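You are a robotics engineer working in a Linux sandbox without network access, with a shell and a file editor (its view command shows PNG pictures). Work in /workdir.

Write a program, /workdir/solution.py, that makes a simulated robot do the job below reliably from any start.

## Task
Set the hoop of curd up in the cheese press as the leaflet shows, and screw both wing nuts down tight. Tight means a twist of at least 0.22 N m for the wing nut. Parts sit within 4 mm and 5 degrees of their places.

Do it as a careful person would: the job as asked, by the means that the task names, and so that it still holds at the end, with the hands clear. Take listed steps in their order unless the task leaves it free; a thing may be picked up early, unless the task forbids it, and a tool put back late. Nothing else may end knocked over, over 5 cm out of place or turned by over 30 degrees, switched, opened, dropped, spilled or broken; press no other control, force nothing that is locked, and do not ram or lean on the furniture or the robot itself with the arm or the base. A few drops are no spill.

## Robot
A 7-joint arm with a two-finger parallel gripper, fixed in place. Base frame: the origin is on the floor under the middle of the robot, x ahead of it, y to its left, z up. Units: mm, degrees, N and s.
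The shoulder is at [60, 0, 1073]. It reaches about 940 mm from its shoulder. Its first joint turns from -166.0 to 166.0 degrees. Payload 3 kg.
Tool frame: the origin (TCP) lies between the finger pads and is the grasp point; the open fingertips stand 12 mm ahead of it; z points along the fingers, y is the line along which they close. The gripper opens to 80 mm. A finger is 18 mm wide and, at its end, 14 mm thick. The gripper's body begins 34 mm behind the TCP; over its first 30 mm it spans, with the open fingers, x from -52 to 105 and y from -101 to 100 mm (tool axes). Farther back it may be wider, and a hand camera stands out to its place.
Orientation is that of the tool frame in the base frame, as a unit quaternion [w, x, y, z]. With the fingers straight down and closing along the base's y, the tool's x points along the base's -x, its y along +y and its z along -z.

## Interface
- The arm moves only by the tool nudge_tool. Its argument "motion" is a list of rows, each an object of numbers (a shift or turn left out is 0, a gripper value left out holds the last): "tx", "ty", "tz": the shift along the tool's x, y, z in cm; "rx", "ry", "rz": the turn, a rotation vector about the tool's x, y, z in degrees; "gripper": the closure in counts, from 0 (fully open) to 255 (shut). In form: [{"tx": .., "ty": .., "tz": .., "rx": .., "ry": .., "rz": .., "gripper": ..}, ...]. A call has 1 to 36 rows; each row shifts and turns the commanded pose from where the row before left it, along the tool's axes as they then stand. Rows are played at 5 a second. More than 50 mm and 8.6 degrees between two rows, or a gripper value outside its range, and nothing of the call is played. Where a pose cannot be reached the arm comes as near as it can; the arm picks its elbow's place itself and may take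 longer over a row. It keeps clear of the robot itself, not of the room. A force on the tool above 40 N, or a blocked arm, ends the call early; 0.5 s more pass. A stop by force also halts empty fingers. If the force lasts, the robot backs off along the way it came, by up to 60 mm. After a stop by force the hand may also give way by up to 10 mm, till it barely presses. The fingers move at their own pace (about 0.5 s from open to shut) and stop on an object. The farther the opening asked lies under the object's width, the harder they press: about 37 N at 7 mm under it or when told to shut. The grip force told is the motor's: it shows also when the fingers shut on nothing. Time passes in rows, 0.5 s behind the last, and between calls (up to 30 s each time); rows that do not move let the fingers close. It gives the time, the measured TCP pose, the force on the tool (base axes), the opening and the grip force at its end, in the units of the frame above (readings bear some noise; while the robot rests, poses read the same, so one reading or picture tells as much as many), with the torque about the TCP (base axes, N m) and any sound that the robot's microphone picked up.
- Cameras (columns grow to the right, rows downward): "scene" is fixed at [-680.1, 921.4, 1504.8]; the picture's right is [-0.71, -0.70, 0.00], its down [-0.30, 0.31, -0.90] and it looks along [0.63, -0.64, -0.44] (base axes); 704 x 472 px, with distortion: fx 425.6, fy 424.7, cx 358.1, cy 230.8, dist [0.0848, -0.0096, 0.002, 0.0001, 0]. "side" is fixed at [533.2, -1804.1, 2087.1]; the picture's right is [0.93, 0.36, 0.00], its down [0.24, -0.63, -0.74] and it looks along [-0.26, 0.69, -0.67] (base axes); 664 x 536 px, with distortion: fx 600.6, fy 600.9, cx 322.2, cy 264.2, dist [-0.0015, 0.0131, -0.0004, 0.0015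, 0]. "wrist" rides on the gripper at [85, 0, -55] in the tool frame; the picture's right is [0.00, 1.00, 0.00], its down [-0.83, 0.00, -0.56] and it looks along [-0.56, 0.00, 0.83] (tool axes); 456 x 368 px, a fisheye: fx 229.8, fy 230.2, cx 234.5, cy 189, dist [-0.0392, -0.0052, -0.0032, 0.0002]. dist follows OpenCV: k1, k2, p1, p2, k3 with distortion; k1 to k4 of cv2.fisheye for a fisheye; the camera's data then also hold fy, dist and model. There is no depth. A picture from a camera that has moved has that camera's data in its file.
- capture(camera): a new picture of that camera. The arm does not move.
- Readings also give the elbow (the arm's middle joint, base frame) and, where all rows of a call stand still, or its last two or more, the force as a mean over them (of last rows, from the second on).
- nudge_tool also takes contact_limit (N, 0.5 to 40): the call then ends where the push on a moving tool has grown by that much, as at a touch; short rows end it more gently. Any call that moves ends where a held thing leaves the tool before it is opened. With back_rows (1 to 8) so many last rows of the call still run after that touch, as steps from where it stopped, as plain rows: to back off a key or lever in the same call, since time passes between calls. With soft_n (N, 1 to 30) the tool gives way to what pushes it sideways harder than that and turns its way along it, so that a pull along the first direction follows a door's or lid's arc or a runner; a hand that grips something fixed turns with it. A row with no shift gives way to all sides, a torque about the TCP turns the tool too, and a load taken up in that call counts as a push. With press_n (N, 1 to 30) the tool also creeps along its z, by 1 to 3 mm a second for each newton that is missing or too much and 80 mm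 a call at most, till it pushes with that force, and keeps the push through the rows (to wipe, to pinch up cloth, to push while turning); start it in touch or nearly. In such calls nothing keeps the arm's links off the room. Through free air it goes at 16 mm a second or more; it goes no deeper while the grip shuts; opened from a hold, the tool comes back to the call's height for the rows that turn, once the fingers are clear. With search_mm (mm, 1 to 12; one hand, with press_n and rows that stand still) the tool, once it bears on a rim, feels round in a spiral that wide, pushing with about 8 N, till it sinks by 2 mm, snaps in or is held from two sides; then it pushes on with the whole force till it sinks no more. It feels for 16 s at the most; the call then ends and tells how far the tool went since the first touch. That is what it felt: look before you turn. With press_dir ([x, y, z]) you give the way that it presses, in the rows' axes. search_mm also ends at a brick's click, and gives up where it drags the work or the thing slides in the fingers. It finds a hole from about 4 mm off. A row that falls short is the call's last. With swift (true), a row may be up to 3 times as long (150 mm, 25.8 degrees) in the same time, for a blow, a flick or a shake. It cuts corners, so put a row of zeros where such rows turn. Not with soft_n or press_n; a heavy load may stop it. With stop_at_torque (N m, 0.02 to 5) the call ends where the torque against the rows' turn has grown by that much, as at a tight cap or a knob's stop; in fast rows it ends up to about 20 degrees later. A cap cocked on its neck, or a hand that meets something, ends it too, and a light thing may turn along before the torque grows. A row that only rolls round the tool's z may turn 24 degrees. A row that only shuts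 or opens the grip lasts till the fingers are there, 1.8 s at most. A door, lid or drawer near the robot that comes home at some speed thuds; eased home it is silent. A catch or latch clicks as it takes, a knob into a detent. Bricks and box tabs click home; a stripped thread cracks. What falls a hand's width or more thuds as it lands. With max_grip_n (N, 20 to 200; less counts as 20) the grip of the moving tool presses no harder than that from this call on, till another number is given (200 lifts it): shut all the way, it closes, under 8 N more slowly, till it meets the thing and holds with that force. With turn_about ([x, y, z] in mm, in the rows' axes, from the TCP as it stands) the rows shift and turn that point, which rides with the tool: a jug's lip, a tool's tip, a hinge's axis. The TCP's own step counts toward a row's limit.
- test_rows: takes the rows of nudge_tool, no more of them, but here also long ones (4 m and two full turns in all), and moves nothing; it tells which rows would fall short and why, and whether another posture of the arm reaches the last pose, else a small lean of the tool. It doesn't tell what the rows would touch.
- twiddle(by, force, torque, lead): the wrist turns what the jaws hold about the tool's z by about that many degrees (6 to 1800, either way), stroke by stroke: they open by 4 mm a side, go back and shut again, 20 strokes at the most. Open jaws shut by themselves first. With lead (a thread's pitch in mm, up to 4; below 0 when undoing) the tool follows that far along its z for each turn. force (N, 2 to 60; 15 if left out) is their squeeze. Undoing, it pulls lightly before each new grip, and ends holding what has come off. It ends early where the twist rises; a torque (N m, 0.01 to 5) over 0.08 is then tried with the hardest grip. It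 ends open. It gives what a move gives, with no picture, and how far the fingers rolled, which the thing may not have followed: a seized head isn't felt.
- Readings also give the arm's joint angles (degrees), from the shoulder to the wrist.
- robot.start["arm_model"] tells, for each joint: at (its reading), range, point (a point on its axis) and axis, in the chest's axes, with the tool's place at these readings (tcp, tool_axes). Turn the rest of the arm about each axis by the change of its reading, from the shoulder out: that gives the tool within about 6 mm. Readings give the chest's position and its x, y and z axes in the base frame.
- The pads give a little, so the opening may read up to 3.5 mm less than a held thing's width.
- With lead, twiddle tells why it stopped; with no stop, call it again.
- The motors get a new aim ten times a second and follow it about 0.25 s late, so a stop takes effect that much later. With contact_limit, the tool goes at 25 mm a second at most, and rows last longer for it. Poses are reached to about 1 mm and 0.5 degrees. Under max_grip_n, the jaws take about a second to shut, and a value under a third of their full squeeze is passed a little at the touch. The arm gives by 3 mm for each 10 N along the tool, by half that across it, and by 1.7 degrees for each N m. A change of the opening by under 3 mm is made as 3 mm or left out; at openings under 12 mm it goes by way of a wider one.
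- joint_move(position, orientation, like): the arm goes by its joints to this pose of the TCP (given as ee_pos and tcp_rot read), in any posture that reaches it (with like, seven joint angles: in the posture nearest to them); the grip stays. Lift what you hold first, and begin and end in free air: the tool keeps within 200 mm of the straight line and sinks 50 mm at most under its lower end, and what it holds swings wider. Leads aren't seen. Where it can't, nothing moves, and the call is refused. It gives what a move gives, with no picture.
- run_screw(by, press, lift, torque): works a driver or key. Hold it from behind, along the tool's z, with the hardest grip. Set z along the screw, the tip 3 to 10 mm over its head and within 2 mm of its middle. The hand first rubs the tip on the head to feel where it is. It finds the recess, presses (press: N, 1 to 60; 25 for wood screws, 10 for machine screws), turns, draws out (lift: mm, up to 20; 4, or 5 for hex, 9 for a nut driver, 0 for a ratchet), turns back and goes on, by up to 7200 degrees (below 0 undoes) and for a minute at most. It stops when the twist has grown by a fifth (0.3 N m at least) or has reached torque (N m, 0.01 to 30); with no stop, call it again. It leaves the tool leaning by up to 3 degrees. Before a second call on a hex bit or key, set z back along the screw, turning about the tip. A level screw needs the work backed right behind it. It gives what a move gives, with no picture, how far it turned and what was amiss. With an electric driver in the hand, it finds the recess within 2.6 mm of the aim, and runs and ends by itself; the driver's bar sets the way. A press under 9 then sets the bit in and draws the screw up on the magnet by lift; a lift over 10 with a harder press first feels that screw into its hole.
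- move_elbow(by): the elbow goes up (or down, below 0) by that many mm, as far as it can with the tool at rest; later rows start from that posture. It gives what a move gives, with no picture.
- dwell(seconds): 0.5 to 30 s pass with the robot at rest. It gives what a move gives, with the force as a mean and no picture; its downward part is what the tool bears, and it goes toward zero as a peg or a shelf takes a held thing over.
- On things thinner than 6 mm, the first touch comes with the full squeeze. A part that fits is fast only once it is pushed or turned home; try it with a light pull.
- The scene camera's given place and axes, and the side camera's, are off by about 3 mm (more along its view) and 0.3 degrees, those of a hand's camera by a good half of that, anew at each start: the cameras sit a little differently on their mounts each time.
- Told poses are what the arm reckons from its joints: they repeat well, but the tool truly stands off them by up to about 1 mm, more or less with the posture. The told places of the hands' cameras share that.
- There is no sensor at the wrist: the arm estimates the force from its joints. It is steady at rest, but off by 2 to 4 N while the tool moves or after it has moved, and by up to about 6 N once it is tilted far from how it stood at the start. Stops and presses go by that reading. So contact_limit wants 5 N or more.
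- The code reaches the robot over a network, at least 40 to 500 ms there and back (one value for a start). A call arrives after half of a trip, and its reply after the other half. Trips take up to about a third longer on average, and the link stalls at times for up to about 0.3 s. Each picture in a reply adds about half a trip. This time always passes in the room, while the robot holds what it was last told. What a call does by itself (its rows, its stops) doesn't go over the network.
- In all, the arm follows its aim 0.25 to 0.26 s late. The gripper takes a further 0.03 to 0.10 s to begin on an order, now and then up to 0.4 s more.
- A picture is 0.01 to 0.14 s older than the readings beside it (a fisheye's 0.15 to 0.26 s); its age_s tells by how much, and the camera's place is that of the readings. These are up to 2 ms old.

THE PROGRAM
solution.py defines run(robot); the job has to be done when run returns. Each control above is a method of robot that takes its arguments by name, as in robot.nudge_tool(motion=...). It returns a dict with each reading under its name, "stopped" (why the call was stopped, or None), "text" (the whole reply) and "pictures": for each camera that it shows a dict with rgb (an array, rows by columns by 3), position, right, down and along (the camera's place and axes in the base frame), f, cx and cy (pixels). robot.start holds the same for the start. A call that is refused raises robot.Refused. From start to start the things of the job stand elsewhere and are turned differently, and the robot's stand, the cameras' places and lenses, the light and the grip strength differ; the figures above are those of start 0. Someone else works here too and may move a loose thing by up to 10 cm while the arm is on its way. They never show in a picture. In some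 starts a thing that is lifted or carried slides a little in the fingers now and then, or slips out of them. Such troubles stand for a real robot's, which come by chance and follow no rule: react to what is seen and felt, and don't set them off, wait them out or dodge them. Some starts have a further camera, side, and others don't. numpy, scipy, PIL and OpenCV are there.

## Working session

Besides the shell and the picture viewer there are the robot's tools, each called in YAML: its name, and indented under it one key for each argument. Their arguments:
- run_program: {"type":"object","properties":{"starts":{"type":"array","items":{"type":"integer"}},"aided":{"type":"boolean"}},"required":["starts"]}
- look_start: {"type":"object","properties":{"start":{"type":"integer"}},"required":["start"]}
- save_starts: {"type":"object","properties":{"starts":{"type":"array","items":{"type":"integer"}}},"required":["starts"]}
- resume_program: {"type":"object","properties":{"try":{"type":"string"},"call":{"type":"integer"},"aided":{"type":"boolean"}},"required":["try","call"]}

Start 0 reads:
time_s: 0.0
ee_pos: [375.8, 124.5, 1095.0]
tcp_rot: [0.001, 0.0, 1.0, 0.001]
wrist_force: [-0.1, 0.1, 0.2]
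ft_torque: [-0.02, -0.01, 0.0]
finger_gap: 79.9
grasp_force: 0.0
joint angles: [28.8, -39.4, -6.5, 151.3, -4.3, 67.9, 25.4]
elbow: [-56.0, -74.1, 1369.0]
chest position: [-0.0, -0.0, 1072.9]
chest axes: [[1.0, 0.0004, 0.0], [-0.0004, 1.0, 0.0], [0.0, 0.0, 1.0]]
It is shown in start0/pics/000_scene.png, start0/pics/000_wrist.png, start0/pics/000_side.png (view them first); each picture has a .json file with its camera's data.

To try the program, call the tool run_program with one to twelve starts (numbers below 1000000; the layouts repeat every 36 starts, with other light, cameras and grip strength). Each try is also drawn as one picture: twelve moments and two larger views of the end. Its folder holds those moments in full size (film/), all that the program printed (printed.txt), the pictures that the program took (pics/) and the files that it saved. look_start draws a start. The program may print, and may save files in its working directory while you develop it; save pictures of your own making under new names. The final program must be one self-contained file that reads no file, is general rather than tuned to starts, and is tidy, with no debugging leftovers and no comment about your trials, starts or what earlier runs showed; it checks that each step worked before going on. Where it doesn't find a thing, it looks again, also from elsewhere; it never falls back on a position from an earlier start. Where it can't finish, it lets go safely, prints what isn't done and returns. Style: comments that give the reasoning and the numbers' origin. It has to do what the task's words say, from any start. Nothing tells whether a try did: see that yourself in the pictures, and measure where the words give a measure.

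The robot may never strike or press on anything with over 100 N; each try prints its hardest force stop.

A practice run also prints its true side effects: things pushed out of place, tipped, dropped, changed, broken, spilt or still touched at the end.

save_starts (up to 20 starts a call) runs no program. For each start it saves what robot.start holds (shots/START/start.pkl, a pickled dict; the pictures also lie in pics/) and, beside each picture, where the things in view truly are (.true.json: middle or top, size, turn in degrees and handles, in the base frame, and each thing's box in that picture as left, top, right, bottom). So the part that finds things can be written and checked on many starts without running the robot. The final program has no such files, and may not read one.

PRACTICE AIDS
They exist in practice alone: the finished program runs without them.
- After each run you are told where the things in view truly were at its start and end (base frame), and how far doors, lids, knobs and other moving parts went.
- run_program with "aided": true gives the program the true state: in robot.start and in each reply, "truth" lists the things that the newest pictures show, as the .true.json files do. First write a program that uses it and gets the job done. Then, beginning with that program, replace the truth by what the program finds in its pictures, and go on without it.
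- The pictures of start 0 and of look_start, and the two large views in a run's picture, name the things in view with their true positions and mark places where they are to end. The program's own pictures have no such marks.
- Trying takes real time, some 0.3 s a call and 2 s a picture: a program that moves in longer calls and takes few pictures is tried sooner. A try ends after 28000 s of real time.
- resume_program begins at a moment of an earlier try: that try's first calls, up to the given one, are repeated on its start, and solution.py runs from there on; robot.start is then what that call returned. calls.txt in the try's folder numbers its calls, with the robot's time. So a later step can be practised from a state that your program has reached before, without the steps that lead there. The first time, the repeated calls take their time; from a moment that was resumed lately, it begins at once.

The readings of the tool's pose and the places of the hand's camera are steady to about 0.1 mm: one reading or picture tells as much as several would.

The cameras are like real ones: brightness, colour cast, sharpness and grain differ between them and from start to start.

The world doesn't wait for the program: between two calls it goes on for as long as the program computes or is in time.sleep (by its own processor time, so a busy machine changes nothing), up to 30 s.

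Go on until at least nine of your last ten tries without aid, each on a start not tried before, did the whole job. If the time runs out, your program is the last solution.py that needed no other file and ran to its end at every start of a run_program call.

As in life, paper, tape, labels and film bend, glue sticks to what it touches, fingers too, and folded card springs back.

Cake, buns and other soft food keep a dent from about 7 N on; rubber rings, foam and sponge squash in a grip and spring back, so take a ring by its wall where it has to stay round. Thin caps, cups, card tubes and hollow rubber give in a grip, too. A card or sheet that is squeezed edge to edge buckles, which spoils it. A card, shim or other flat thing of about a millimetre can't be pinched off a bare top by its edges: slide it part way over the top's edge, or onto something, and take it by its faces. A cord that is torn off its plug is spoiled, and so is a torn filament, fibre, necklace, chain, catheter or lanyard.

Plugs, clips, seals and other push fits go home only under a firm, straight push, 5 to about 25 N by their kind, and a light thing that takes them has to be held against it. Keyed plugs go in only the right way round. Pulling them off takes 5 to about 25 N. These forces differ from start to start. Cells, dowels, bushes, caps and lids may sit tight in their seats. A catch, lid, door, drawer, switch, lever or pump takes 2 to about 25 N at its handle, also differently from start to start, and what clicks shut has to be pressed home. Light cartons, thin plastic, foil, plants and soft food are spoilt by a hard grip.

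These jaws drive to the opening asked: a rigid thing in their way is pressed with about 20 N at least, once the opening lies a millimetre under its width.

```bash
cd /workdir; ls -laR . | head -60; cat start0/pics/*.json; nproc; python3 -c "import cv2, numpy, scipy; print(cv2.__version__, numpy.__version__, scipy.__version__)"
```

```text
.:
total 16
drwxr-xr-x  4 agent agent 4096 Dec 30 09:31 .
drwxr-xr-x 22 root  root  4096 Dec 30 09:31 ..
drwxr-xr-x  2 agent agent 4096 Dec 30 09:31 pics
drwxr-xr-x  3 agent agent 4096 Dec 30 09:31 start0

./pics:
total 8
drwxr-xr-x 2 agent agent 4096 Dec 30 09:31 .
drwxr-xr-x 4 agent agent 4096 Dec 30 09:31 ..

./start0:
total 12
drwxr-xr-x 3 agent agent 4096 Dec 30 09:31 .
drwxr-xr-x 4 agent agent 4096 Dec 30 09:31 ..
drwxr-xr-x 2 agent agent 4096 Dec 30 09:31 pics

./start0/pics:
total 1456
drwxr-xr-x 2 agent agent   4096 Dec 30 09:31 .
drwxr-xr-x 3 agent agent   4096 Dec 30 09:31 ..
-rw-r--r-- 1 agent agent    274 Jan  1  1970 000_scene.json
-rw-r--r-- 1 agent agent 553189 Jan  1  1970 000_scene.png
-rw-r--r-- 1 agent agent    275 Jan  1  1970 000_side.json
-rw-r--r-- 1 agent agent 629653 Jan  1  1970 000_side.png
-rw-r--r-- 1 agent agent    269 Jan  1  1970 000_wrist.json
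-rw-r--r-- 1 agent agent 280542 Jan  1  1970 000_wrist.png
{"position": [-680.1, 921.4, 1504.8], "right": [-0.7139, -0.7002, 0.0], "down": [-0.305, 0.3109, -0.9002], "along": [0.6303, -0.6426, -0.4355], "f": 425.6, "cx": 358.1, "cy": 230.8, "fy": 424.7, "dist": [0.0848, -0.0096, 0.002, 0.0001, 0], "model": "radial", "age_s": 0.057}{"position": [533.2, -1804.1, 2087.1], "right": [0.9341, 0.3571, 0.0], "down": [0.2398, -0.6273, -0.741], "along": [-0.2646, 0.6921, -0.6716], "f": 600.6, "cx": 322.2, "cy": 264.2, "fy": 600.9, "dist": [-0.0015, 0.0131, -0.0004, 0.0015, 0], "model": "radial", "age_s": 0.091}{"position": [291.1, 123.8, 1149.5], "right": [-0.0016, 1.0, 0.0022], "down": [0.8264, 0.0001, 0.563], "along": [0.563, 0.0027, -0.8264], "f": 229.8, "cx": 234.5, "cy": 189.0, "fy": 230.2, "dist": [-0.0392, -0.0052, -0.0032, 0.0002], "model": "fisheye", "age_s": 0.231}2
4.12.0 2.3.5 1.16.1
```

View /workdir/start0/pics/000_scene.png

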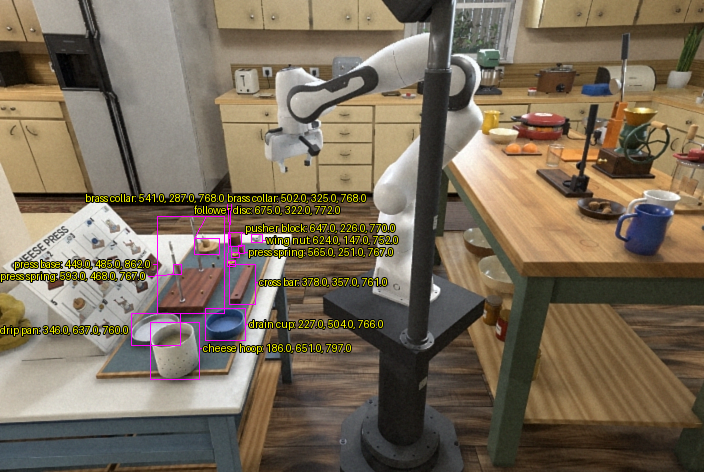

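View /workdir/start0/pics/000_wrist.png

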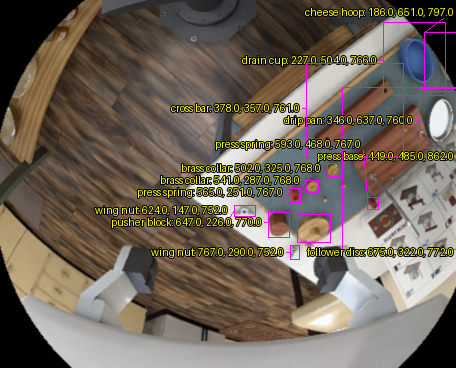

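View /workdir/start0/pics/000_side.png

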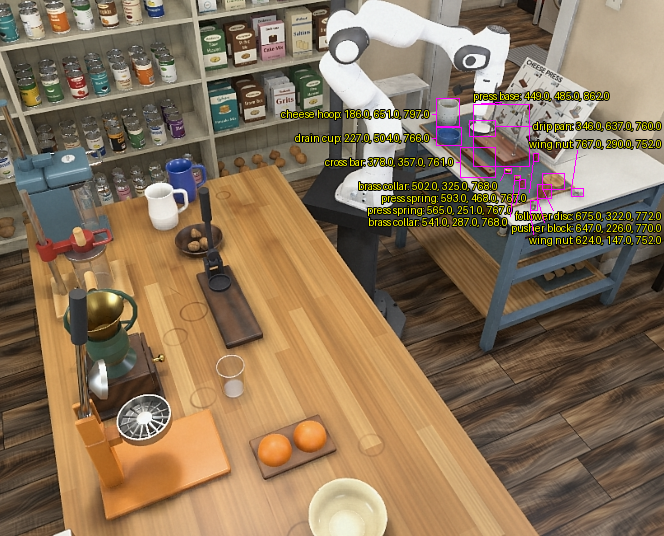

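save_starts:
  starts: [0,1,2,3,4,5,6,7,8,9,10,11,12,13,14,15,16,17,18,19]

```text
shots/0: start.pkl, pics/000_scene.true.json, pics/000_wrist.true.json, pics/000_side.true.json
shots/1: start.pkl, pics/000_scene.true.json, pics/000_wrist.true.json, pics/000_side.true.json
shots/2: start.pkl, pics/000_scene.true.json, pics/000_wrist.true.json, pics/000_side.true.json
shots/3: start.pkl, pics/000_scene.true.json, pics/000_wrist.true.json, pics/000_side.true.json
shots/4: start.pkl, pics/000_scene.true.json, pics/000_wrist.true.json, pics/000_side.true.json
shots/5: start.pkl, pics/000_scene.true.json, pics/000_wrist.true.json, pics/000_side.true.json
shots/6: start.pkl, pics/000_scene.true.json, pics/000_wrist.true.json, pics/000_side.true.json
shots/7: start.pkl, pics/000_scene.true.json, pics/000_wrist.true.json, pics/000_side.true.json
shots/8: start.pkl, pics/000_scene.true.json, pics/000_wrist.true.json, pics/000_side.true.json
shots/9: start.pkl, pics/000_scene.true.json, pics/000_wrist.true.json, pics/000_side.true.json
shots/10: start.pkl, pics/000_scene.true.json, pics/000_wrist.true.json, pics/000_side.true.json
shots/11: start.pkl, pics/000_scene.true.json, pics/000_wrist.true.json, pics/000_side.true.json
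shots/12: start.pkl, pics/000_scene.true.json, pics/000_wrist.true.json, pics/000_side.true.json
shots/13: start.pkl, pics/000_scene.true.json, pics/000_wrist.true.json, pics/000_side.true.json
shots/14: start.pkl, pics/000_scene.true.json, pics/000_wrist.true.json, pics/000_side.true.json
shots/15: start.pkl, pics/000_scene.true.json, pics/000_wrist.true.json, pics/000_side.true.json
shots/16: start.pkl, pics/000_scene.true.json, pics/000_wrist.true.json, pics/000_side.true.json
shots/17: start.pkl, pics/000_scene.true.json, pics/000_wrist.true.json, pics/000_side.true.json
shots/18: start.pkl, pics/000_scene.true.json, pics/000_wrist.true.json, pics/000_side.true.json
shots/19: start.pkl, pics/000_scene.true.json, pics/000_wrist.true.json, pics/000_side.true.json
```

```bash
cd /workdir; ls -R shots | head -40; cat shots/0/pics/*scene*.true.json
```

```text
shots:
0
1
10
11
12
13
14
15
16
17
18
19
2
3
4
5
6
7
8
9

shots/0:
pics
start.pkl

shots/0/pics:
000_scene.json
000_scene.png
000_scene.true.json
000_side.json
000_side.png
000_side.true.json
000_wrist.json
000_wrist.png
000_wrist.true.json

shots/1:
pics
start.pkl
{"time_s": 0.0, "things": [{"name": "press base", "centre": [449.0, 485.0, 862.0], "size": [210.0, 124.0, 220.0], "yaw": -45.0, "tilt": 0, "foot_top_z": [752.0, 972.0], "box": [157, 216, 224, 313]}, {"name": "drip pan", "centre": [346.0, 637.0, 760.0], "size": [114.0, 114.0, 17.0], "yaw": -45.0, "tilt": 0, "foot_top_z": [752.0, 769.0], "handles": [[385.0, 598.0, 765.0]], "box": [131, 313, 180, 345]}, {"name": "drain cup", "centre": [227.0, 504.0, 766.0], "size": [98.0, 98.0, 28.0], "yaw": -26.0, "tilt": 0, "foot_top_z": [752.0, 780.0], "handles": [[269.0, 484.0, 774.0]], "box": [205, 308, 245, 340]}, {"name": "cheese hoop", "centre": [186.0, 651.0, 797.0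], "size": [89.0, 89.0, 90.0], "yaw": 125.0, "tilt": 0, "foot_top_z": [752.0, 842.0], "handles": [[162.0, 686.0, 832.0]], "box": [150, 322, 199, 379]}, {"name": "follower disc", "centre": [675.0, 322.0, 772.0], "size": [81.0, 81.0, 40.0], "yaw": -45.0, "tilt": 0, "foot_top_z": [752.0, 792.0], "handles": [[675.0, 322.0, 780.0]], "box": [194, 238, 219, 254]}, {"name": "pusher block", "centre": [647.0, 226.0, 770.0], "size": [44.0, 44.0, 36.0], "yaw": 116.0, "tilt": 0, "foot_top_z": [752.0, 788.0], "box": [228, 232, 241, 246]}, {"name": "cross bar", "centre": [378.0, 357.0, 761.0], "size": [200.0, 30.0, 18.0], "yaw": -45.0, "tilt": 0, "foot_top_z": [752.0, 770.0], "box": [229, 264, 255, 304]}, {"name": "press spring", "centre": [593.0, 468.0, 767.0], "size": [18.0, 18.0, 30.0], "yaw": 100.0, "tilt": 0, "foot_top_z": [752.0, 782.0], "box": [173, 264, 181, 274]}, {"name": "brass collar", "centre": [502.0, 325.0, 768.0], "size": [24.0, 24.0, 8.0], "yaw": -45.0, "tilt": 0, "foot_top_z": [764.0, 772.0], "box": [227, 260, 235, 266]}, {"name": "press spring", "centre": [565.0, 251.0, 767.0], "size": [18.0, 18.0, 30.0], "yaw": -48.0, "tilt": 0, "foot_top_z": [752.0, 782.0], "box": [238, 245, 244, 253]}, {"name": "brass collar", "centre": [541.0, 287.0, 768.0], "size": [24.0, 24.0, 8.0], "yaw": -45.0, "tilt": 0, "foot_top_z": [764.0, 772.0], "box": [231, 252, 239, 257]}, {"name": "wing nut", "centre": [767.0, 290.0, 752.0], "size": [47.0, 20.0, 23.0], "yaw": 159.0, "tilt": 0, "foot_top_z": [740.0, 763.0]}, {"name": "wing nut", "centre": [624.0, 147.0, 752.0], "size": [47.0, 20.0, 23.0], "yaw": 88.0, "tilt": 0, "foot_top_z": [740.0, 763.0], "box": [251, 234, 262, 242]}]}
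```

save_starts:
  starts: [20,21,22,23,24,25,26,27,28,29,30,31,32,33,34,35]

```text
shots/20: start.pkl, pics/000_scene.true.json, pics/000_wrist.true.json, pics/000_side.true.json
shots/21: start.pkl, pics/000_scene.true.json, pics/000_wrist.true.json, pics/000_side.true.json
shots/22: start.pkl, pics/000_scene.true.json, pics/000_wrist.true.json, pics/000_side.true.json
shots/23: start.pkl, pics/000_scene.true.json, pics/000_wrist.true.json, pics/000_side.true.json
shots/24: start.pkl, pics/000_scene.true.json, pics/000_wrist.true.json, pics/000_side.true.json
shots/25: start.pkl, pics/000_scene.true.json, pics/000_wrist.true.json, pics/000_side.true.json
shots/26: start.pkl, pics/000_scene.true.json, pics/000_wrist.true.json, pics/000_side.true.json
shots/27: start.pkl, pics/000_scene.true.json, pics/000_wrist.true.json, pics/000_side.true.json
shots/28: start.pkl, pics/000_scene.true.json, pics/000_wrist.true.json, pics/000_side.true.json
shots/29: start.pkl, pics/000_scene.true.json, pics/000_wrist.true.json, pics/000_side.true.json
shots/30: start.pkl, pics/000_scene.true.json, pics/000_wrist.true.json, pics/000_side.true.json
shots/31: start.pkl, pics/000_scene.true.json, pics/000_wrist.true.json, pics/000_side.true.json
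shots/32: start.pkl, pics/000_scene.true.json, pics/000_wrist.true.json, pics/000_side.true.json
shots/33: start.pkl, pics/000_scene.true.json, pics/000_wrist.true.json, pics/000_side.true.json
shots/34: start.pkl, pics/000_scene.true.json, pics/000_wrist.true.json, pics/000_side.true.json
shots/35: start.pkl, pics/000_scene.true.json, pics/000_wrist.true.json, pics/000_side.true.json
```

```bash
cd /workdir; python3 -c "
import pickle, json, numpy as np
d=pickle.load(open('shots/0/start.pkl','rb'))
for k,v in d.items():
    if k=='pictures':
        for c,p in v.items(): print(c,{a:(b if a!='rgb' else b.shape) for a,b in p.items()})
    else: print(k,v)
for s in range(20):
    d=pickle.load(open(f'shots/{s}/start.pkl','rb'))
    print(s,d['ee_pos'],d['tcp_rot'],{c:(p['rgb'].shape,p['position'],p['f']) for c,p in d['pictures'].items()})
"
```

```text
stopped None
text time_s: 0.0
ee_pos: [375.8, 124.5, 1095.0]
tcp_rot: [0.001, 0.0, 1.0, 0.001]
wrist_force: [-0.1, 0.1, 0.2]
ft_torque: [-0.02, -0.01, 0.0]
finger_gap: 79.9
grasp_force: 0.0
joint angles: [28.8, -39.4, -6.5, 151.3, -4.3, 67.9, 25.4]
elbow: [-56.0, -74.1, 1369.0]
chest position: [-0.0, -0.0, 1072.9]
chest axes: [[1.0, 0.0004, 0.0], [-0.0004, 1.0, 0.0], [0.0, 0.0, 1.0]]
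time_s 0.0
ee_pos [375.8, 124.5, 1095.0]
tcp_rot [0.001, 0.0, 1.0, 0.001]
wrist_force [-0.1, 0.1, 0.2]
ft_torque [-0.02, -0.01, 0.0]
finger_gap 79.9
grasp_force 0.0
joint angles [28.8, -39.4, -6.5, 151.3, -4.3, 67.9, 25.4]
elbow [-56.0, -74.1, 1369.0]
chest position [-0.0, -0.0, 1072.9]
chest axes [[1.0, 0.0004, 0.0], [-0.0004, 1.0, 0.0], [0.0, 0.0, 1.0]]
scene {'position': array([-680.1,  921.4, 1504.8]), 'right': array([-0.7139, -0.7002,  0.    ]), 'down': array([-0.305 ,  0.3109, -0.9002]), 'along': array([ 0.6303, -0.6426, -0.4355]), 'f': 425.6, 'cx': 358.1, 'cy': 230.8, 'fy': 424.7, 'dist': array([ 0.0848, -0.0096,  0.002 ,  0.0001,  0.    ]), 'model': 'radial', 'age_s': 0.057, 'rgb': (472, 704, 3)}
wrist {'position': array([ 291.1,  123.8, 1149.5]), 'right': array([-0.0016,  1.    ,  0.0022]), 'down': array([8.264e-01, 1.000e-04, 5.630e-01]), 'along': array([ 0.563 ,  0.0027, -0.8264]), 'f': 229.8, 'cx': 234.5, 'cy': 189.0, 'fy': 230.2, 'dist': array([-0.0392, -0.0052, -0.0032,  0.0002]), 'model': 'fisheye', 'age_s': 0.231, 'rgb': (368, 456, 3)}
side {'position': array([  533.2, -1804.1,  2087.1]), 'right': array([0.9341, 0.3571, 0.    ]), 'down': array([ 0.2398, -0.6273, -0.741 ]), 'along': array([-0.2646,  0.6921, -0.6716]), 'f': 600.6, 'cx': 322.2, 'cy': 264.2, 'fy': 600.9, 'dist': array([-0.0015,  0.0131, -0.0004,  0.0015,  0.    ]), 'model': 'radial', 'age_s': 0.091, 'rgb': (536, 664, 3)}
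arm_model {'at': [28.8, -39.44, -6.48, 151.29, -4.32, 67.92, 25.39], 'range': [[-164.0, 164.0], [-99.0, 99.0], [-164.0, 164.0], [6.0, 174.0], [-164.0, 164.0], [-33.0, 179.0], [-209.0, 119.0]], 'point': [[60.0, 0.0, 0.0], [60.0, 0.0, 0.0], [-115.9, -96.7, 244.0], [-56.0, -74.4, 296.1], [296.1, 86.1, 228.8], [296.1, 86.1, 228.8], [375.7, 124.2, 122.0]], 'axis': [[0.0, 0.0, 1.0], [-0.4818, 0.8763, 0.0], [-0.5567, -0.3061, 0.7723], [-0.4024, 0.9127, 0.0716], [0.8374, 0.3986, -0.374], [-0.4291, 0.9032, 0.0017], [0.0011, 0.0024, -1.0]], 'slides': [False, False, False, False, False, False, False], 'tcp': [375.8, 124.4, 22.0], 'tool_axes': [[-1.0, -0.0005, -0.0011], [-0.0005, 1.0, 0.0024], [0.0011, 0.0024, -1.0]]}
0 [375.8, 124.5, 1095.0] [0.001, 0.0, 1.0, 0.001] {'scene': ((472, 704, 3), array([-680.1,  921.4, 1504.8]), 425.6), 'wrist': ((368, 456, 3), array([ 291.1,  123.8, 1149.5]), 229.8), 'side': ((536, 664, 3), array([  533.2, -1804.1,  2087.1]), 600.6)}
1 [339.4, 347.5, 1082.8] [0.0, 0.0, 1.0, 0.0] {'scene': ((472, 704, 3), array([  682.4, -1859.9,  1314.1]), 458.2), 'wrist': ((368, 456, 3), array([ 255.1,  348.5, 1137.3]), 229.8), 'side': ((536, 664, 3), array([ 1133. , -1138. ,  2057.3]), 373.8)}
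2 [490.5, -4.1, 1080.5] [0.0, -0.002, 1.0, -0.001] {'scene': ((472, 704, 3), array([  348.6, -1928.8,  1354.8]), 572.3), 'wrist': ((368, 456, 3), array([ 406.2,   -5.1, 1135. ]), 229.8), 'side': ((536, 664, 3), array([  707. , -1447.4,  2055.9]), 403.6)}
3 [396.6, 279.4, 1009.0] [0.0, 0.0, 1.0, 0.0] {'scene': ((472, 704, 3), array([  366.6, -2016.4,  1279.9]), 535.0), 'wrist': ((368, 456, 3), array([ 312.4,  279.5, 1063.4]), 229.8), 'side': ((536, 664, 3), array([  776.6, -1969.9,  2043.5]), 550.7)}
4 [-9.3, 446.3, 1039.0] [0.0, 0.0, 1.0, 0.0] {'scene': ((472, 704, 3), array([  936.2, -1713.8,  1686.6]), 514.5), 'wrist': ((368, 456, 3), array([ -94. ,  447.1, 1093.4]), 229.8), 'side': ((536, 664, 3), array([-903.6,  856.6, 2255.4]), 515.5)}
5 [409.0, 38.1, 1075.2] [-0.001, -0.001, 1.0, -0.001] {'scene': ((472, 704, 3), array([-786.4,  690. , 1550.9]), 398.8), 'wrist': ((368, 456, 3), array([ 323.2,   38.8, 1129.9]), 229.8), 'side': ((536, 664, 3), array([  596.1, -1337.9,  2132.5]), 381.4)}
6 [415.8, 249.9, 1092.3] [0.0, 0.0, 1.0, 0.0] {'scene': ((472, 704, 3), array([ 1028.4, -2107. ,  1385.5]), 512.6), 'wrist': ((368, 456, 3), array([ 330.8,  250.9, 1146.9]), 229.8), 'side': ((536, 664, 3), array([  677.4, -1605.1,  1873.7]), 464.1)}
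7 [379.7, -113.2, 1088.2] [0.0, 0.0, 1.0, 0.0] {'scene': ((472, 704, 3), array([ 1379.7, -1895.8,  1348.8]), 473.4), 'wrist': ((368, 456, 3), array([ 294.5, -112.1, 1142.6]), 229.8), 'side': ((536, 664, 3), array([ 1179.8, -1539.5,  2182.1]), 465.7)}
8 [399.2, 369.5, 1103.4] [0.002, -0.003, 1.0, -0.003] {'scene': ((472, 704, 3), array([-714. ,  863. , 1522.9]), 414.3), 'wrist': ((368, 456, 3), array([ 313.5,  370.3, 1157.6]), 229.8), 'side': ((536, 664, 3), array([  220.3, -1680. ,  1718.4]), 445.9)}
9 [317.4, 399.2, 1006.1] [0.0, 0.0, 1.0, 0.0] {'scene': ((472, 704, 3), array([-1316.1,   552.4,  1238.9]), 420.7), 'wrist': ((368, 456, 3), array([ 232.6,  400.5, 1060.6]), 229.8), 'side': ((536, 664, 3), array([  378.8, -1666.8,  2098.6]), 608.2)}
10 [342.6, 442.7, 1066.7] [0.0, 0.0, 1.0, 0.0] {'scene': ((472, 704, 3), array([  242.8, -1944.7,  1311.1]), 559.2), 'wrist': ((368, 456, 3), array([ 257.7,  441.7, 1121.3]), 229.8), 'side': ((536, 664, 3), array([  441.4, -1943.3,  2086.6]), 575.2)}
11 [153.5, 513.2, 1079.9] [0.0, 0.0, 1.0, 0.0] {'scene': ((472, 704, 3), array([  772.1, -2438.8,  1869.8]), 632.8), 'wrist': ((368, 456, 3), array([  68. ,  512.2, 1134.4]), 229.8), 'side': ((536, 664, 3), array([ 1019.1, -1647.9,  2163.1]), 538.4)}
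12 [438.8, 64.2, 1051.0] [0.0, 0.0, 1.0, 0.0] {'scene': ((472, 704, 3), array([-688.2,  669.2, 1528.7]), 414.6), 'wrist': ((368, 456, 3), array([ 354.7,   63.4, 1105.3]), 229.8), 'side': ((536, 664, 3), array([  392. , -1983.8,  2092.8]), 546.6)}
13 [402.1, -111.0, 1038.8] [0.001, 0.0, 1.0, 0.0] {'scene': ((472, 704, 3), array([  956., -2229.,  1510.]), 541.8), 'wrist': ((368, 456, 3), array([ 315.9, -111.3, 1093.2]), 229.8), 'side': ((536, 664, 3), array([  255.7, -1875. ,  1750.6]), 425.5)}
14 [172.1, 503.6, 1025.5] [0.0, 0.001, 1.0, 0.0] {'scene': ((472, 704, 3), array([ 1105.3, -2194.4,  1689.7]), 632.8), 'wrist': ((368, 456, 3), array([  87.4,  504.5, 1080.3]), 229.8), 'side': ((536, 664, 3), array([  286.5, -1779. ,  2077.8]), 565.7)}
15 [471.3, 119.2, 1053.8] [0.001, -0.001, 1.0, 0.0] {'scene': ((472, 704, 3), array([  402.1, -2003.8,  1298.2]), 501.6), 'wrist': ((368, 456, 3), array([ 385.5,  119.9, 1108.2]), 229.8), 'side': ((536, 664, 3), array([-449.3,  671.5, 1736.9]), 422.8)}
16 [480.9, 66.4, 1073.6] [0.0, 0.0, 1.0, 0.0] {'scene': ((472, 704, 3), array([  700.9, -2617.9,  1283.4]), 632.8), 'wrist': ((368, 456, 3), array([ 395.8,   67.4, 1128. ]), 229.8), 'side': ((536, 664, 3), array([-777.3,  344.8, 1897.8]), 361.9)}
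17 [234.2, 392.1, 1104.0] [0.0, 0.0, 1.0, 0.0] {'scene': ((472, 704, 3), array([-588.5,  744.5, 1506.4]), 398.5), 'wrist': ((368, 456, 3), array([ 148.3,  391.8, 1158.7]), 229.8), 'side': ((536, 664, 3), array([ 1071.4, -1721.6,  2126.9]), 547.3)}
18 [342.9, 343.2, 1077.7] [0.0, 0.0, 1.0, 0.0] {'scene': ((472, 704, 3), array([-707.9,  662.6, 1482.4]), 423.9), 'wrist': ((368, 456, 3), array([ 258.8,  344.1, 1132.1]), 229.8), 'side': ((536, 664, 3), array([  756. , -1871.6,  2145. ]), 574.2)}
19 [423.3, 47.8, 1057.5] [0.0, 0.0, 1.0, 0.0] {'scene': ((472, 704, 3), array([  431.8, -1706.1,  1324.2]), 446.8), 'wrist': ((368, 456, 3), array([ 338.7,   46.7, 1111.9]), 229.8), 'side': ((536, 664, 3), array([-437.3,  608.9, 2182.8]), 416.3)}
```

```bash
cd /workdir; mkdir -p dev view; cat > dev/truth.py <<'E'
import json,glob,pickle,numpy as np
def things(s):
    best=[]
    for f in glob.glob(f'/workdir/shots/{s}/pics/*.true.json'):
        for t in json.load(open(f))['things']:
            if not any(b['name']==t['name'] and np.allclose(b['centre'],t['centre'],atol=2) for b in best): best.append(t)
    return best
if __name__=='__main__':
    for s in range(36):
        T=things(s)
        b=[t for t in T if t['name']=='press base'][0]
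        a=np.radians(b['yaw']);R=np.array([[np.cos(a),np.sin(a)],[-np.sin(a),np.cos(a)]])
        d=pickle.load(open(f'/workdir/shots/{s}/start.pkl','rb'))
        print(s,'base',b['centre'],b['yaw'],b['size'],b['foot_top_z'],'ee',d['ee_pos'],'robot in base', (R@(np.array([60,0])-b['centre'][:2])).round(), list(d['pictures']))
        print('    ', '; '.join(f"{t['name'].split()[-1]} {(R@(np.array(t['centre'][:2])-b['centre'][:2])).round().astype(int).tolist()} z{t['foot_top_z'][0]-b['foot_top_z'][0]:.0f} y{(t['yaw']-b['yaw']+180)%360-180:.0f} {[int(x) for x in t['size']] if s<4 else ''}" for t in T if t is not b))
E
python3 dev/truth.py
```

```text
0 base [449.0, 485.0, 862.0] -45.0 [210.0, 124.0, 220.0] [752.0, 972.0] ee [375.8, 124.5, 1095.0] robot in base [  68. -618.] ['scene', 'wrist', 'side']
     pan [-180, 35] z0 y0 [114, 114, 17]; cup [-170, -144] z0 y19 [98, 98, 28]; hoop [-303, -69] z0 y170 [89, 89, 90]; disc [275, 45] z0 y0 [81, 81, 40]; block [323, -43] z0 y161 [44, 44, 36]; bar [40, -141] z0 y0 [200, 30, 18]; spring [114, 90] z0 y145 [18, 18, 30]; collar [151, -76] z12 y0 [24, 24, 8]; spring [247, -83] z0 y-3 [18, 18, 30]; collar [205, -75] z12 y0 [24, 24, 8]; nut [363, 87] z-12 y-156 [47, 20, 23]; nut [363, -115] z-12 y133 [47, 20, 23]
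1 base [661.0, 414.0, 862.0] -45.0 [210.0, 124.0, 220.0] [752.0, 972.0] ee [339.4, 347.5, 1082.8] robot in base [-132. -718.] ['scene', 'wrist', 'side']
     pan [-244, 28] z0 y73 [114, 114, 17]; cup [-160, -105] z0 y0 [98, 98, 28]; hoop [-312, -141] z0 y174 [89, 89, 90]; disc [275, 45] z0 y0 [81, 81, 40]; block [285, -74] z0 y80 [44, 44, 36]; bar [19, -134] z0 y171 [200, 30, 18]; spring [151, -187] z0 y0 [18, 18, 30]; collar [150, -75] z12 y0 [24, 24, 8]; spring [369, -55] z-12 y-176 [18, 18, 30]; collar [205, -75] z12 y0 [24, 24, 8]; nut [366, -117] z-12 y-83 [47, 20, 23]; nut [322, -139] z0 y-82 [47, 20, 23]; board [0, -40] z-12 y0 [660, 300, 30]
2 base [626.0, 379.0, 862.0] -45.0 [210.0, 124.0, 220.0] [752.0, 972.0] ee [490.5, -4.1, 1080.5] robot in base [-132. -668.] ['scene', 'wrist', 'side']
     pan [-180, 35] z0 y0 [114, 114, 17]; cup [-160, -106] z0 y0 [98, 98, 28]; hoop [-282, -144] z0 y69 [89, 89, 90]; disc [369, 68] z-14 y24 [81, 81, 40]; block [280, -51] z0 y0 [44, 44, 36]; bar [40, -141] z0 y0 [200, 30, 18]; spring [-51, -221] z-14 y-4 [18, 18, 30]; collar [151, -76] z12 y0 [24, 24, 8]; spring [205, -16] z0 y0 [18, 18, 30]; collar [205, -75] z12 y0 [24, 24, 8]; nut [269, -95] z0 y0 [47, 20, 23]; nut [347, -91] z-12 y75 [47, 20, 23]
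3 base [555.0, 308.0, 862.0] -45.0 [210.0, 124.0, 220.0] [752.0, 972.0] ee [396.6, 279.4, 1009.0] robot in base [-132. -568.] ['scene', 'wrist', 'side']
     pan [-180, 35] z0 y0 [114, 114, 17]; cup [-130, -144] z0 y-102 [98, 98, 28]; hoop [-305, -105] z0 y68 [89, 89, 90]; disc [310, 88] z0 y18 [81, 81, 40]; block [327, -71] z0 y98 [44, 44, 36]; bar [40, -141] z0 y0 [200, 30, 18]; spring [144, 42] z0 y69 [18, 18, 30]; collar [151, -76] z12 y0 [24, 24, 8]; spring [274, -95] z0 y-146 [18, 18, 30]; collar [205, -75] z12 y0 [24, 24, 8]; nut [300, -140] z0 y-161 [47, 20, 23]; nut [215, 51] z0 y-147 [47, 20, 23]; board [1, -40] z-12 y0 [660, 300, 30]; leaflet [-44, 231] z-12 y2 [420, 193, 265]
4 base [378.0, 626.0, 862.0] -45.0 [210.0, 124.0, 220.0] [752.0, 972.0] ee [-9.3, 446.3, 1039.0] robot in base [ 218. -668.] ['scene', 'wrist', 'side']
     pan [-180, 35] z0 y0 ; cup [-129, -148] z0 y87 ; hoop [-281, -104] z0 y-101 ; disc [368, -69] z-13 y82 ; block [199, -13] z0 y-21 ; bar [40, -139] z0 y0 ; spring [234, -175] z0 y-122 ; collar [150, -75] z12 y0 ; spring [356, 47] z-12 y-132 ; collar [205, -75] z12 y0 ; nut [188, 71] z0 y-87 ; nut [280, -140] z0 y0 
5 base [484.0, 378.0, 862.0] -45.0 [210.0, 124.0, 220.0] [752.0, 972.0] ee [409.0, 38.1, 1075.2] robot in base [ -33. -567.] ['scene', 'wrist', 'side']
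     pan [-180, 35] z0 y0 ; cup [-160, -105] z0 y0 ; hoop [-317, 11] z0 y-165 ; disc [354, 46] z-14 y80 ; block [297, -95] z0 y28 ; bar [21, -124] z0 y-17 ; spring [156, 98] z0 y-45 ; collar [150, -75] z12 y0 ; spring [271, 93] z0 y177 ; collar [204, -74] z12 y0 ; nut [374, -144] z-12 y-72 ; nut [209, -114] z0 y168 
6 base [555.0, 378.0, 862.0] -45.0 [210.0, 124.0, 220.0] [752.0, 972.0] ee [415.8, 249.9, 1092.3] robot in base [ -83. -617.] ['scene', 'wrist', 'side']
     pan [-271, 33] z0 y13 ; cup [-160, -105] z0 y0 ; hoop [-282, -118] z0 y95 ; disc [352, 95] z-16 y-57 ; block [274, -86] z0 y64 ; bar [40, -140] z0 y0 ; spring [77, -207] z-14 y-176 ; collar [150, -75] z12 y0 ; spring [360, -135] z-12 y-149 ; collar [205, -75] z12 y0 ; nut [200, -139] z0 y0 ; nut [252, -4] z0 y35 ; board [0, -40] z-12 y0 
7 base [520.0, 343.0, 862.0] -45.0 [210.0, 124.0, 220.0] [752.0, 972.0] ee [379.7, -113.2, 1088.2] robot in base [ -83. -568.] ['scene', 'wrist', 'side']
     pan [-180, 35] z0 y0 ; cup [-161, -105] z0 y0 ; hoop [-312, -63] z0 y-53 ; disc [266, 23] z0 y-155 ; block [372, 35] z-12 y92 ; bar [53, -149] z0 y-178 ; spring [134, -15] z0 y112 ; collar [150, -75] z12 y0 ; spring [281, -62] z0 y135 ; collar [205, -75] z12 y0 ; nut [199, -140] z0 y0 ; nut [309, -124] z0 y32 
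8 base [520.0, 484.0, 862.0] -45.0 [210.0, 124.0, 220.0] [752.0, 972.0] ee [399.2, 369.5, 1103.4] robot in base [  17. -668.] ['scene', 'wrist', 'side']
     pan [-180, 35] z0 y0 ; cup [-161, -105] z0 y0 ; hoop [-317, -46] z0 y56 ; disc [292, 84] z0 y125 ; block [371, -57] z-12 y85 ; bar [40, -140] z0 y0 ; spring [146, 73] z0 y-167 ; collar [150, -75] z12 y0 ; spring [349, -139] z-12 y-91 ; collar [205, -75] z12 y0 ; nut [300, -75] z0 y65 ; nut [288, -150] z0 y98 ; board [-1, -40] z-12 y0 
9 base [378.0, 626.0, 862.0] -45.0 [210.0, 124.0, 220.0] [752.0, 972.0] ee [317.4, 399.2, 1006.1] robot in base [ 218. -668.] ['scene', 'wrist', 'side']
     pan [-180, 35] z0 y0 ; cup [-160, -105] z0 y0 ; hoop [-312, -54] z0 y-4 ; disc [358, 91] z-15 y27 ; block [206, -148] z0 y59 ; bar [40, -139] z0 y0 ; spring [-10, -187] z0 y85 ; collar [150, -75] z12 y0 ; spring [360, 4] z-16 y87 ; collar [205, -75] z12 y0 ; nut [187, 62] z0 y122 ; nut [373, -37] z-12 y51 ; board [0, -40] z-12 y0 
10 base [484.0, 378.0, 862.0] -45.0 [210.0, 124.0, 220.0] [752.0, 972.0] ee [342.6, 442.7, 1066.7] robot in base [ -33. -567.] ['scene', 'wrist', 'side']
     pan [-180, 35] z0 y0 ; cup [-209, -112] z0 y-143 ; hoop [-310, 25] z0 y-171 ; disc [346, 95] z-13 y-91 ; block [364, -25] z-12 y-131 ; bar [40, -139] z0 y0 ; spring [242, 140] z-16 y-180 ; collar [150, -75] z12 y0 ; spring [307, -144] z0 y-164 ; collar [205, -75] z12 y0 ; nut [307, -102] z0 y-169 ; nut [226, -136] z0 y93 ; board [0, -40] z-12 y0 ; leaflet [-22, 238] z-12 y3 
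11 base [590.0, 414.0, 862.0] -45.0 [210.0, 124.0, 220.0] [752.0, 972.0] ee [153.5, 513.2, 1079.9] robot in base [ -82. -668.] ['scene', 'wrist', 'side']
     pan [-180, 35] z0 y0 ; cup [-286, -146] z0 y-172 ; hoop [-317, -4] z0 y-114 ; disc [374, -2] z-12 y69 ; block [258, -141] z0 y-41 ; bar [41, -140] z0 y0 ; spring [153, 92] z0 y-35 ; collar [150, -75] z12 y0 ; spring [363, 77] z-12 y-37 ; collar [205, -75] z12 y0 ; nut [210, 46] z0 y-84 ; nut [356, -122] z-18 y96 
12 base [590.0, 343.0, 862.0] -45.0 [210.0, 124.0, 220.0] [752.0, 972.0] ee [438.8, 64.2, 1051.0] robot in base [-132. -617.] ['scene', 'wrist', 'side']
     pan [-307, 28] z0 y165 ; cup [-160, -105] z0 y0 ; hoop [-286, -137] z0 y40 ; disc [240, 30] z0 y-143 ; block [279, -77] z0 y-103 ; bar [40, -139] z0 y0 ; spring [273, -160] z0 y-81 ; collar [150, -75] z12 y0 ; spring [369, 49] z-12 y-21 ; collar [205, -75] z12 y0 ; nut [200, -139] z0 y0 ; nut [330, -88] z0 y90 ; board [0, -40] z-12 y0 
13 base [590.0, 272.0, 862.0] -45.0 [210.0, 124.0, 220.0] [752.0, 972.0] ee [402.1, -111.0, 1038.8] robot in base [-182. -567.] ['scene', 'wrist', 'side']
     pan [-180, 35] z0 y0 ; cup [-160, -105] z0 y0 ; hoop [-275, -86] z0 y90 ; disc [339, 103] z-15 y-164 ; block [252, -25] z0 y91 ; bar [40, -139] z0 y0 ; spring [-3, -198] z-12 y-50 ; collar [150, -75] z12 y0 ; spring [319, 23] z0 y117 ; collar [205, -75] z12 y0 ; nut [185, 71] z0 y103 ; nut [366, -42] z-12 y75 
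14 base [449.0, 555.0, 862.0] -45.0 [210.0, 124.0, 220.0] [752.0, 972.0] ee [172.1, 503.6, 1025.5] robot in base [ 117. -668.] ['scene', 'wrist', 'side']
     pan [-180, 35] z0 y0 ; cup [-144, -147] z0 y-63 ; hoop [-302, -111] z0 y50 ; disc [275, 45] z0 y0 ; block [371, 47] z-12 y-9 ; bar [40, -140] z0 y0 ; spring [140, 17] z0 y148 ; collar [150, -75] z12 y0 ; spring [308, -134] z0 y-64 ; collar [205, -75] z12 y0 ; nut [355, -64] z-12 y-70 ; nut [279, -36] z0 y-48 ; board [0, -40] z-12 y0 
15 base [555.0, 308.0, 862.0] -45.0 [210.0, 124.0, 220.0] [752.0, 972.0] ee [471.3, 119.2, 1053.8] robot in base [-132. -568.] ['scene', 'wrist', 'side']
     pan [-180, 35] z0 y0 ; cup [-159, -105] z0 y0 ; hoop [-290, -139] z0 y-103 ; disc [349, 69] z-15 y106 ; block [369, -72] z-12 y-107 ; bar [40, -141] z0 y0 ; spring [180, 81] z0 y-94 ; collar [151, -76] z12 y0 ; spring [218, 47] z0 y67 ; collar [205, -75] z12 y0 ; nut [201, -140] z0 y0 ; nut [281, -115] z0 y135 ; board [1, -40] z-12 y0 
16 base [520.0, 414.0, 862.0] -45.0 [210.0, 124.0, 220.0] [752.0, 972.0] ee [480.9, 66.4, 1073.6] robot in base [ -33. -618.] ['scene', 'wrist', 'side']
     pan [-180, 35] z0 y0 ; cup [-157, -147] z0 y-170 ; hoop [-272, -60] z0 y0 ; disc [310, 47] z0 y156 ; block [280, -51] z0 y0 ; bar [40, -141] z0 y0 ; spring [231, -185] z0 y-41 ; collar [150, -75] z12 y0 ; spring [356, -47] z-16 y-90 ; collar [205, -75] z12 y0 ; nut [369, -139] z-12 y-179 ; nut [280, -140] z0 y0 
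17 base [590.0, 343.0, 862.0] -45.0 [210.0, 124.0, 220.0] [752.0, 972.0] ee [234.2, 392.1, 1104.0] robot in base [-132. -617.] ['scene', 'wrist', 'side']
     pan [-305, 35] z0 y-4 ; cup [-160, -105] z0 y0 ; hoop [-269, -98] z0 y93 ; disc [240, 42] z0 y-28 ; block [363, -78] z-12 y125 ; bar [40, -139] z0 y0 ; spring [294, -156] z0 y-86 ; collar [150, -75] z12 y0 ; spring [249, -96] z0 y-151 ; collar [205, -75] z12 y0 ; nut [200, -139] z0 y0 ; nut [364, 56] z-12 y146 
18 base [590.0, 343.0, 862.0] -45.0 [210.0, 124.0, 220.0] [752.0, 972.0] ee [342.9, 343.2, 1077.7] robot in base [-132. -617.] ['scene', 'wrist', 'side']
     pan [-180, 35] z0 y0 ; cup [-175, -139] z0 y-20 ; hoop [-308, -39] z0 y3 ; disc [373, -31] z-12 y15 ; block [264, -49] z0 y68 ; bar [40, -139] z0 y0 ; spring [211, -177] z0 y-40 ; collar [150, -75] z12 y0 ; spring [206, 88] z0 y-80 ; collar [205, -75] z12 y0 ; nut [349, -147] z-12 y-89 ; nut [280, -140] z0 y0 ; board [0, -40] z-12 y0 
19 base [378.0, 555.0, 862.0] -45.0 [210.0, 124.0, 220.0] [752.0, 972.0] ee [423.3, 47.8, 1057.5] robot in base [ 168. -617.] ['scene', 'wrist', 'side']
     pan [-180, 35] z0 y0 ; cup [-160, -105] z0 y0 ; hoop [-317, 6] z0 y74 ; disc [274, 45] z0 y0 ; block [209, -146] z0 y-150 ; bar [40, -140] z0 y0 ; spring [289, -210] z-14 y-176 ; collar [150, -75] z12 y0 ; spring [191, 62] z0 y170 ; collar [205, -75] z12 y0 ; nut [354, -88] z-12 y-107 ; nut [354, 2] z-12 y-147 
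20 base [555.0, 378.0, 862.0] -45.0 [210.0, 124.0, 220.0] [752.0, 972.0] ee [396.6, 106.2, 1078.7] robot in base [ -83. -617.] ['scene', 'wrist', 'side']
     pan [-180, 35] z0 y0 ; cup [-154, -137] z0 y170 ; hoop [-291, -107] z0 y-66 ; disc [274, 45] z0 y0 ; block [369, -129] z-12 y68 ; bar [40, -140] z0 y0 ; spring [105, 96] z0 y115 ; collar [150, -75] z12 y0 ; spring [321, -71] z0 y147 ; collar [205, -75] z12 y0 ; nut [361, 2] z-12 y-95 ; nut [261, -47] z0 y93 ; board [0, -40] z-12 y0 
21 base [484.0, 378.0, 862.0] -45.0 [210.0, 124.0, 220.0] [752.0, 972.0] ee [553.7, 72.3, 1069.9] robot in base [ -33. -567.] ['scene', 'wrist', 'side']
     pan [-180, 35] z0 y0 ; cup [-160, -105] z0 y0 ; hoop [-319, -21] z0 y-49 ; disc [364, -23] z-13 y-81 ; block [368, 76] z-12 y55 ; bar [40, -139] z0 y0 ; spring [273, -218] z-12 y178 ; collar [150, -75] z12 y0 ; spring [251, 95] z0 y-141 ; collar [204, -74] z12 y0 ; nut [245, 28] z0 y-157 ; nut [356, -119] z-18 y122 ; board [0, -40] z-12 y0 
22 base [555.0, 379.0, 862.0] -45.0 [210.0, 124.0, 220.0] [752.0, 972.0] ee [399.5, 234.1, 1054.9] robot in base [ -82. -618.] ['scene', 'wrist', 'side']
     pan [-180, 35] z0 y0 ; cup [-159, -105] z0 y0 ; hoop [-272, -61] z0 y0 ; disc [275, 45] z0 y0 ; block [375, 40] z-12 y-112 ; bar [40, -141] z0 y0 ; spring [-45, -210] z-14 y-179 ; collar [151, -76] z12 y0 ; spring [372, -38] z-12 y159 ; collar [205, -75] z12 y0 ; nut [185, -23] z0 y116 ; nut [281, -85] z0 y-111 ; board [1, -40] z-12 y0 
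23 base [449.0, 555.0, 862.0] -45.0 [210.0, 124.0, 220.0] [752.0, 972.0] ee [419.5, 233.1, 1083.9] robot in base [ 117. -668.] ['scene', 'wrist', 'side']
     pan [-180, 35] z0 y0 ; cup [-161, -105] z0 y0 ; hoop [-308, 40] z0 y-78 ; disc [240, 56] z0 y-169 ; block [280, -49] z0 y0 ; bar [40, -140] z0 y0 ; spring [124, -186] z0 y65 ; collar [150, -75] z12 y0 ; spring [354, 65] z-12 y56 ; collar [205, -75] z12 y0 ; nut [257, -138] z0 y-48 ; nut [360, -98] z-12 y-177 ; board [0, -40] z-12 y0 
24 base [660.0, -125.0, 862.0] -90.0 [210.0, 124.0, 220.0] [752.0, 972.0] ee [383.2, -297.4, 1033.5] robot in base [-125. -600.] ['scene', 'wrist', 'side']
     pan [-180, 35] z0 y0 ; cup [-160, -105] z0 y0 ; hoop [-307, -87] z0 y-78 ; disc [299, 79] z0 y147 ; block [300, -46] z0 y-97 ; bar [40, -140] z0 y0 ; spring [231, -185] z0 y-29 ; collar [150, -75] z12 y0 ; spring [210, 88] z0 y54 ; collar [205, -75] z12 y0 ; nut [200, -140] z0 y0 ; nut [350, -105] z-18 y97 ; board [0, -40] z-12 y0 
25 base [555.0, 308.0, 862.0] -45.0 [210.0, 124.0, 220.0] [752.0, 972.0] ee [384.2, 155.7, 1030.3] robot in base [-132. -568.] ['scene', 'wrist', 'side']
     pan [-180, 35] z0 y0 ; cup [-159, -105] z0 y0 ; hoop [-272, -61] z0 y0 ; disc [325, 105] z0 y-44 ; block [368, -35] z-12 y63 ; bar [40, -141] z0 y0 ; spring [357, -183] z-14 y85 ; collar [151, -76] z12 y0 ; spring [256, 13] z0 y60 ; collar [205, -75] z12 y0 ; nut [201, -140] z0 y0 ; nut [267, -45] z0 y-138 ; board [1, -40] z-12 y0 
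26 base [555.0, 449.0, 862.0] -45.0 [210.0, 124.0, 220.0] [752.0, 972.0] ee [474.6, 99.6, 1021.0] robot in base [ -33. -668.] ['scene', 'wrist', 'side']
     pan [-180, 35] z0 y0 ; cup [-160, -105] z0 y0 ; hoop [-308, -92] z0 y-113 ; disc [355, 71] z-15 y-156 ; block [251, 23] z0 y-107 ; bar [40, -140] z0 y0 ; spring [211, -156] z0 y169 ; collar [150, -75] z12 y0 ; spring [198, 62] z0 y-134 ; collar [205, -75] z12 y0 ; nut [375, -54] z-12 y67 ; nut [261, -105] z0 y-135 ; board [0, -40] z-12 y0 
27 base [599.0, 262.0, 862.0] -45.0 [210.0, 124.0, 220.0] [752.0, 972.0] ee [413.7, 308.2, 1109.6] robot in base [-196. -566.] ['scene', 'wrist', 'side']
     pan [-180, 35] z0 y0 ; cup [-161, -105] z0 y0 ; hoop [-311, -65] z0 y62 ; disc [275, 46] z0 y0 ; block [313, -67] z0 y124 ; bar [40, -139] z0 y0 ; spring [273, 134] z-16 y-177 ; collar [149, -74] z12 y0 ; spring [344, -145] z-12 y-19 ; collar [204, -74] z12 y0 ; nut [200, -139] z0 y0 ; nut [349, 85] z-12 y-52 ; board [0, -40] z-12 y0 ; leaflet [-67, 231] z-12 y-2 
28 base [530.0, 442.0, 862.0] 127.0 [210.0, 124.0, 220.0] [752.0, 972.0] ee [394.6, 113.9, 1080.3] robot in base [-70. 641.] ['scene', 'wrist', 'side']
     pan [216, 23] z0 y-172 ; cup [177, 158] z0 y-172 ; hoop [329, 136] z0 y-99 ; disc [-202, -23] z0 y57 ; block [-336, -29] z-12 y-136 ; bar [-26, 165] z0 y-172 ; spring [-204, 220] z-16 y6 ; collar [-126, 86] z12 y-172 ; spring [-320, 33] z-12 y-96 ; collar [-180, 78] z12 y-172 ; nut [-256, 112] z0 y-54 ; nut [-341, 127] z-12 y-152 
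29 base [626.0, 378.0, 862.0] -45.0 [210.0, 124.0, 220.0] [752.0, 972.0] ee [400.4, 275.0, 1100.9] robot in base [-133. -668.] ['scene', 'wrist', 'side']
     pan [-180, 35] z0 y0 ; cup [-161, -105] z0 y0 ; hoop [-272, -60] z0 y0 ; disc [353, 76] z-12 y-90 ; block [328, -65] z0 y98 ; bar [42, -120] z0 y-178 ; spring [147, 48] z0 y15 ; collar [150, -75] z12 y0 ; spring [274, 62] z0 y110 ; collar [205, -75] z12 y0 ; nut [264, -33] z0 y-25 ; nut [254, -103] z0 y172 ; board [0, -40] z-12 y0 
30 base [661.0, 414.0, 862.0] -45.0 [210.0, 124.0, 220.0] [752.0, 972.0] ee [449.9, 209.0, 1086.3] robot in base [-132. -718.] ['scene', 'wrist', 'side']
     pan [-180, 35] z0 y0 ; cup [-160, -105] z0 y0 ; hoop [-314, 17] z0 y-123 ; disc [302, 46] z0 y-111 ; block [187, 11] z0 y88 ; bar [40, -140] z0 y0 ; spring [7, -215] z-15 y1 ; collar [150, -75] z12 y0 ; spring [349, -101] z-12 y163 ; collar [205, -75] z12 y0 ; nut [350, -42] z-12 y-163 ; nut [233, -138] z0 y-84 ; board [0, -40] z-12 y0 
31 base [626.0, 379.0, 862.0] -45.0 [210.0, 124.0, 220.0] [752.0, 972.0] ee [509.0, 41.7, 1054.0] robot in base [-132. -668.] ['scene', 'wrist', 'side']
     pan [-180, 35] z0 y0 ; cup [-160, -106] z0 y0 ; hoop [-272, -61] z0 y0 ; disc [351, 49] z-13 y-86 ; block [363, -127] z-12 y17 ; bar [40, -141] z0 y0 ; spring [107, -216] z-16 y-180 ; collar [151, -76] z12 y0 ; spring [211, -148] z0 y-104 ; collar [205, -75] z12 y0 ; nut [360, -43] z-12 y143 ; nut [256, -34] z0 y-62 ; board [0, -41] z-12 y0 
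32 base [590.0, 343.0, 862.0] -45.0 [210.0, 124.0, 220.0] [752.0, 972.0] ee [419.0, 312.2, 1020.3] robot in base [-132. -617.] ['scene', 'wrist', 'side']
     pan [-180, 35] z0 y0 ; cup [-160, -105] z0 y0 ; hoop [-272, -60] z0 y0 ; disc [303, 11] z0 y-56 ; block [356, -146] z-12 y44 ; bar [40, -139] z0 y0 ; spring [47, -218] z-16 y-5 ; collar [150, -75] z12 y0 ; spring [250, -71] z0 y21 ; collar [205, -75] z12 y0 ; nut [200, -139] z0 y0 ; nut [298, -100] z0 y-95 ; board [0, -40] z-12 y0 ; leaflet [-16, 238] z-12 y2 
33 base [590.0, 343.0, 862.0] -45.0 [210.0, 124.0, 220.0] [752.0, 972.0] ee [400.1, 226.8, 1012.5] robot in base [-132. -617.] ['scene', 'wrist', 'side']
     pan [-180, 35] z0 y0 ; cup [-189, -112] z0 y-44 ; hoop [-310, 30] z0 y-2 ; disc [292, 71] z0 y-143 ; block [371, -62] z-16 y-99 ; bar [40, -139] z0 y0 ; spring [154, 72] z0 y16 ; collar [150, -75] z12 y0 ; spring [380, -107] z-12 y19 ; collar [205, -75] z12 y0 ; nut [197, 1] z0 y18 ; nut [276, -56] z0 y-78 ; board [0, -40] z-12 y0 
34 base [555.0, 379.0, 862.0] -45.0 [210.0, 124.0, 220.0] [752.0, 972.0] ee [472.6, -8.1, 1069.9] robot in base [ -82. -618.] ['scene', 'wrist', 'side']
     pan [-281, 40] z0 y6 ; cup [-159, -105] z0 y0 ; hoop [-285, -101] z0 y27 ; disc [343, 63] z-15 y19 ; block [264, -149] z0 y-63 ; bar [40, -141] z0 y0 ; spring [358, -182] z-15 y-90 ; collar [151, -76] z12 y0 ; spring [344, -21] z-12 y139 ; collar [205, -75] z12 y0 ; nut [190, 25] z0 y-31 ; nut [378, -71] z-12 y35 
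35 base [590.0, 414.0, 862.0] -45.0 [210.0, 124.0, 220.0] [752.0, 972.0] ee [353.5, 345.4, 1043.7] robot in base [ -82. -668.] ['scene', 'wrist', 'side']
     pan [-180, 35] z0 y0 ; cup [-160, -105] z0 y0 ; hoop [-272, -60] z0 y0 ; disc [286, 99] z0 y11 ; block [259, -116] z0 y70 ; bar [40, -139] z0 y0 ; spring [320, -183] z0 y100 ; collar [150, -75] z12 y0 ; spring [204, -36] z0 y-65 ; collar [205, -75] z12 y0 ; nut [375, 52] z-12 y-146 ; nut [325, -134] z0 y112 ; board [0, -40] z-12 y0 
```

```bash
cd /workdir; python3 -c "
import cv2,numpy as np
for k in range(3):
    ims=[cv2.imread(f'shots/{s}/pics/000_wrist.png') for s in range(12*k,12*k+12)]
    cv2.imwrite(f'view/w{k}.png',np.vstack([np.hstack(ims[i*4:i*4+4]) for i in range(3)]))
"
```

```text
(no output)
```

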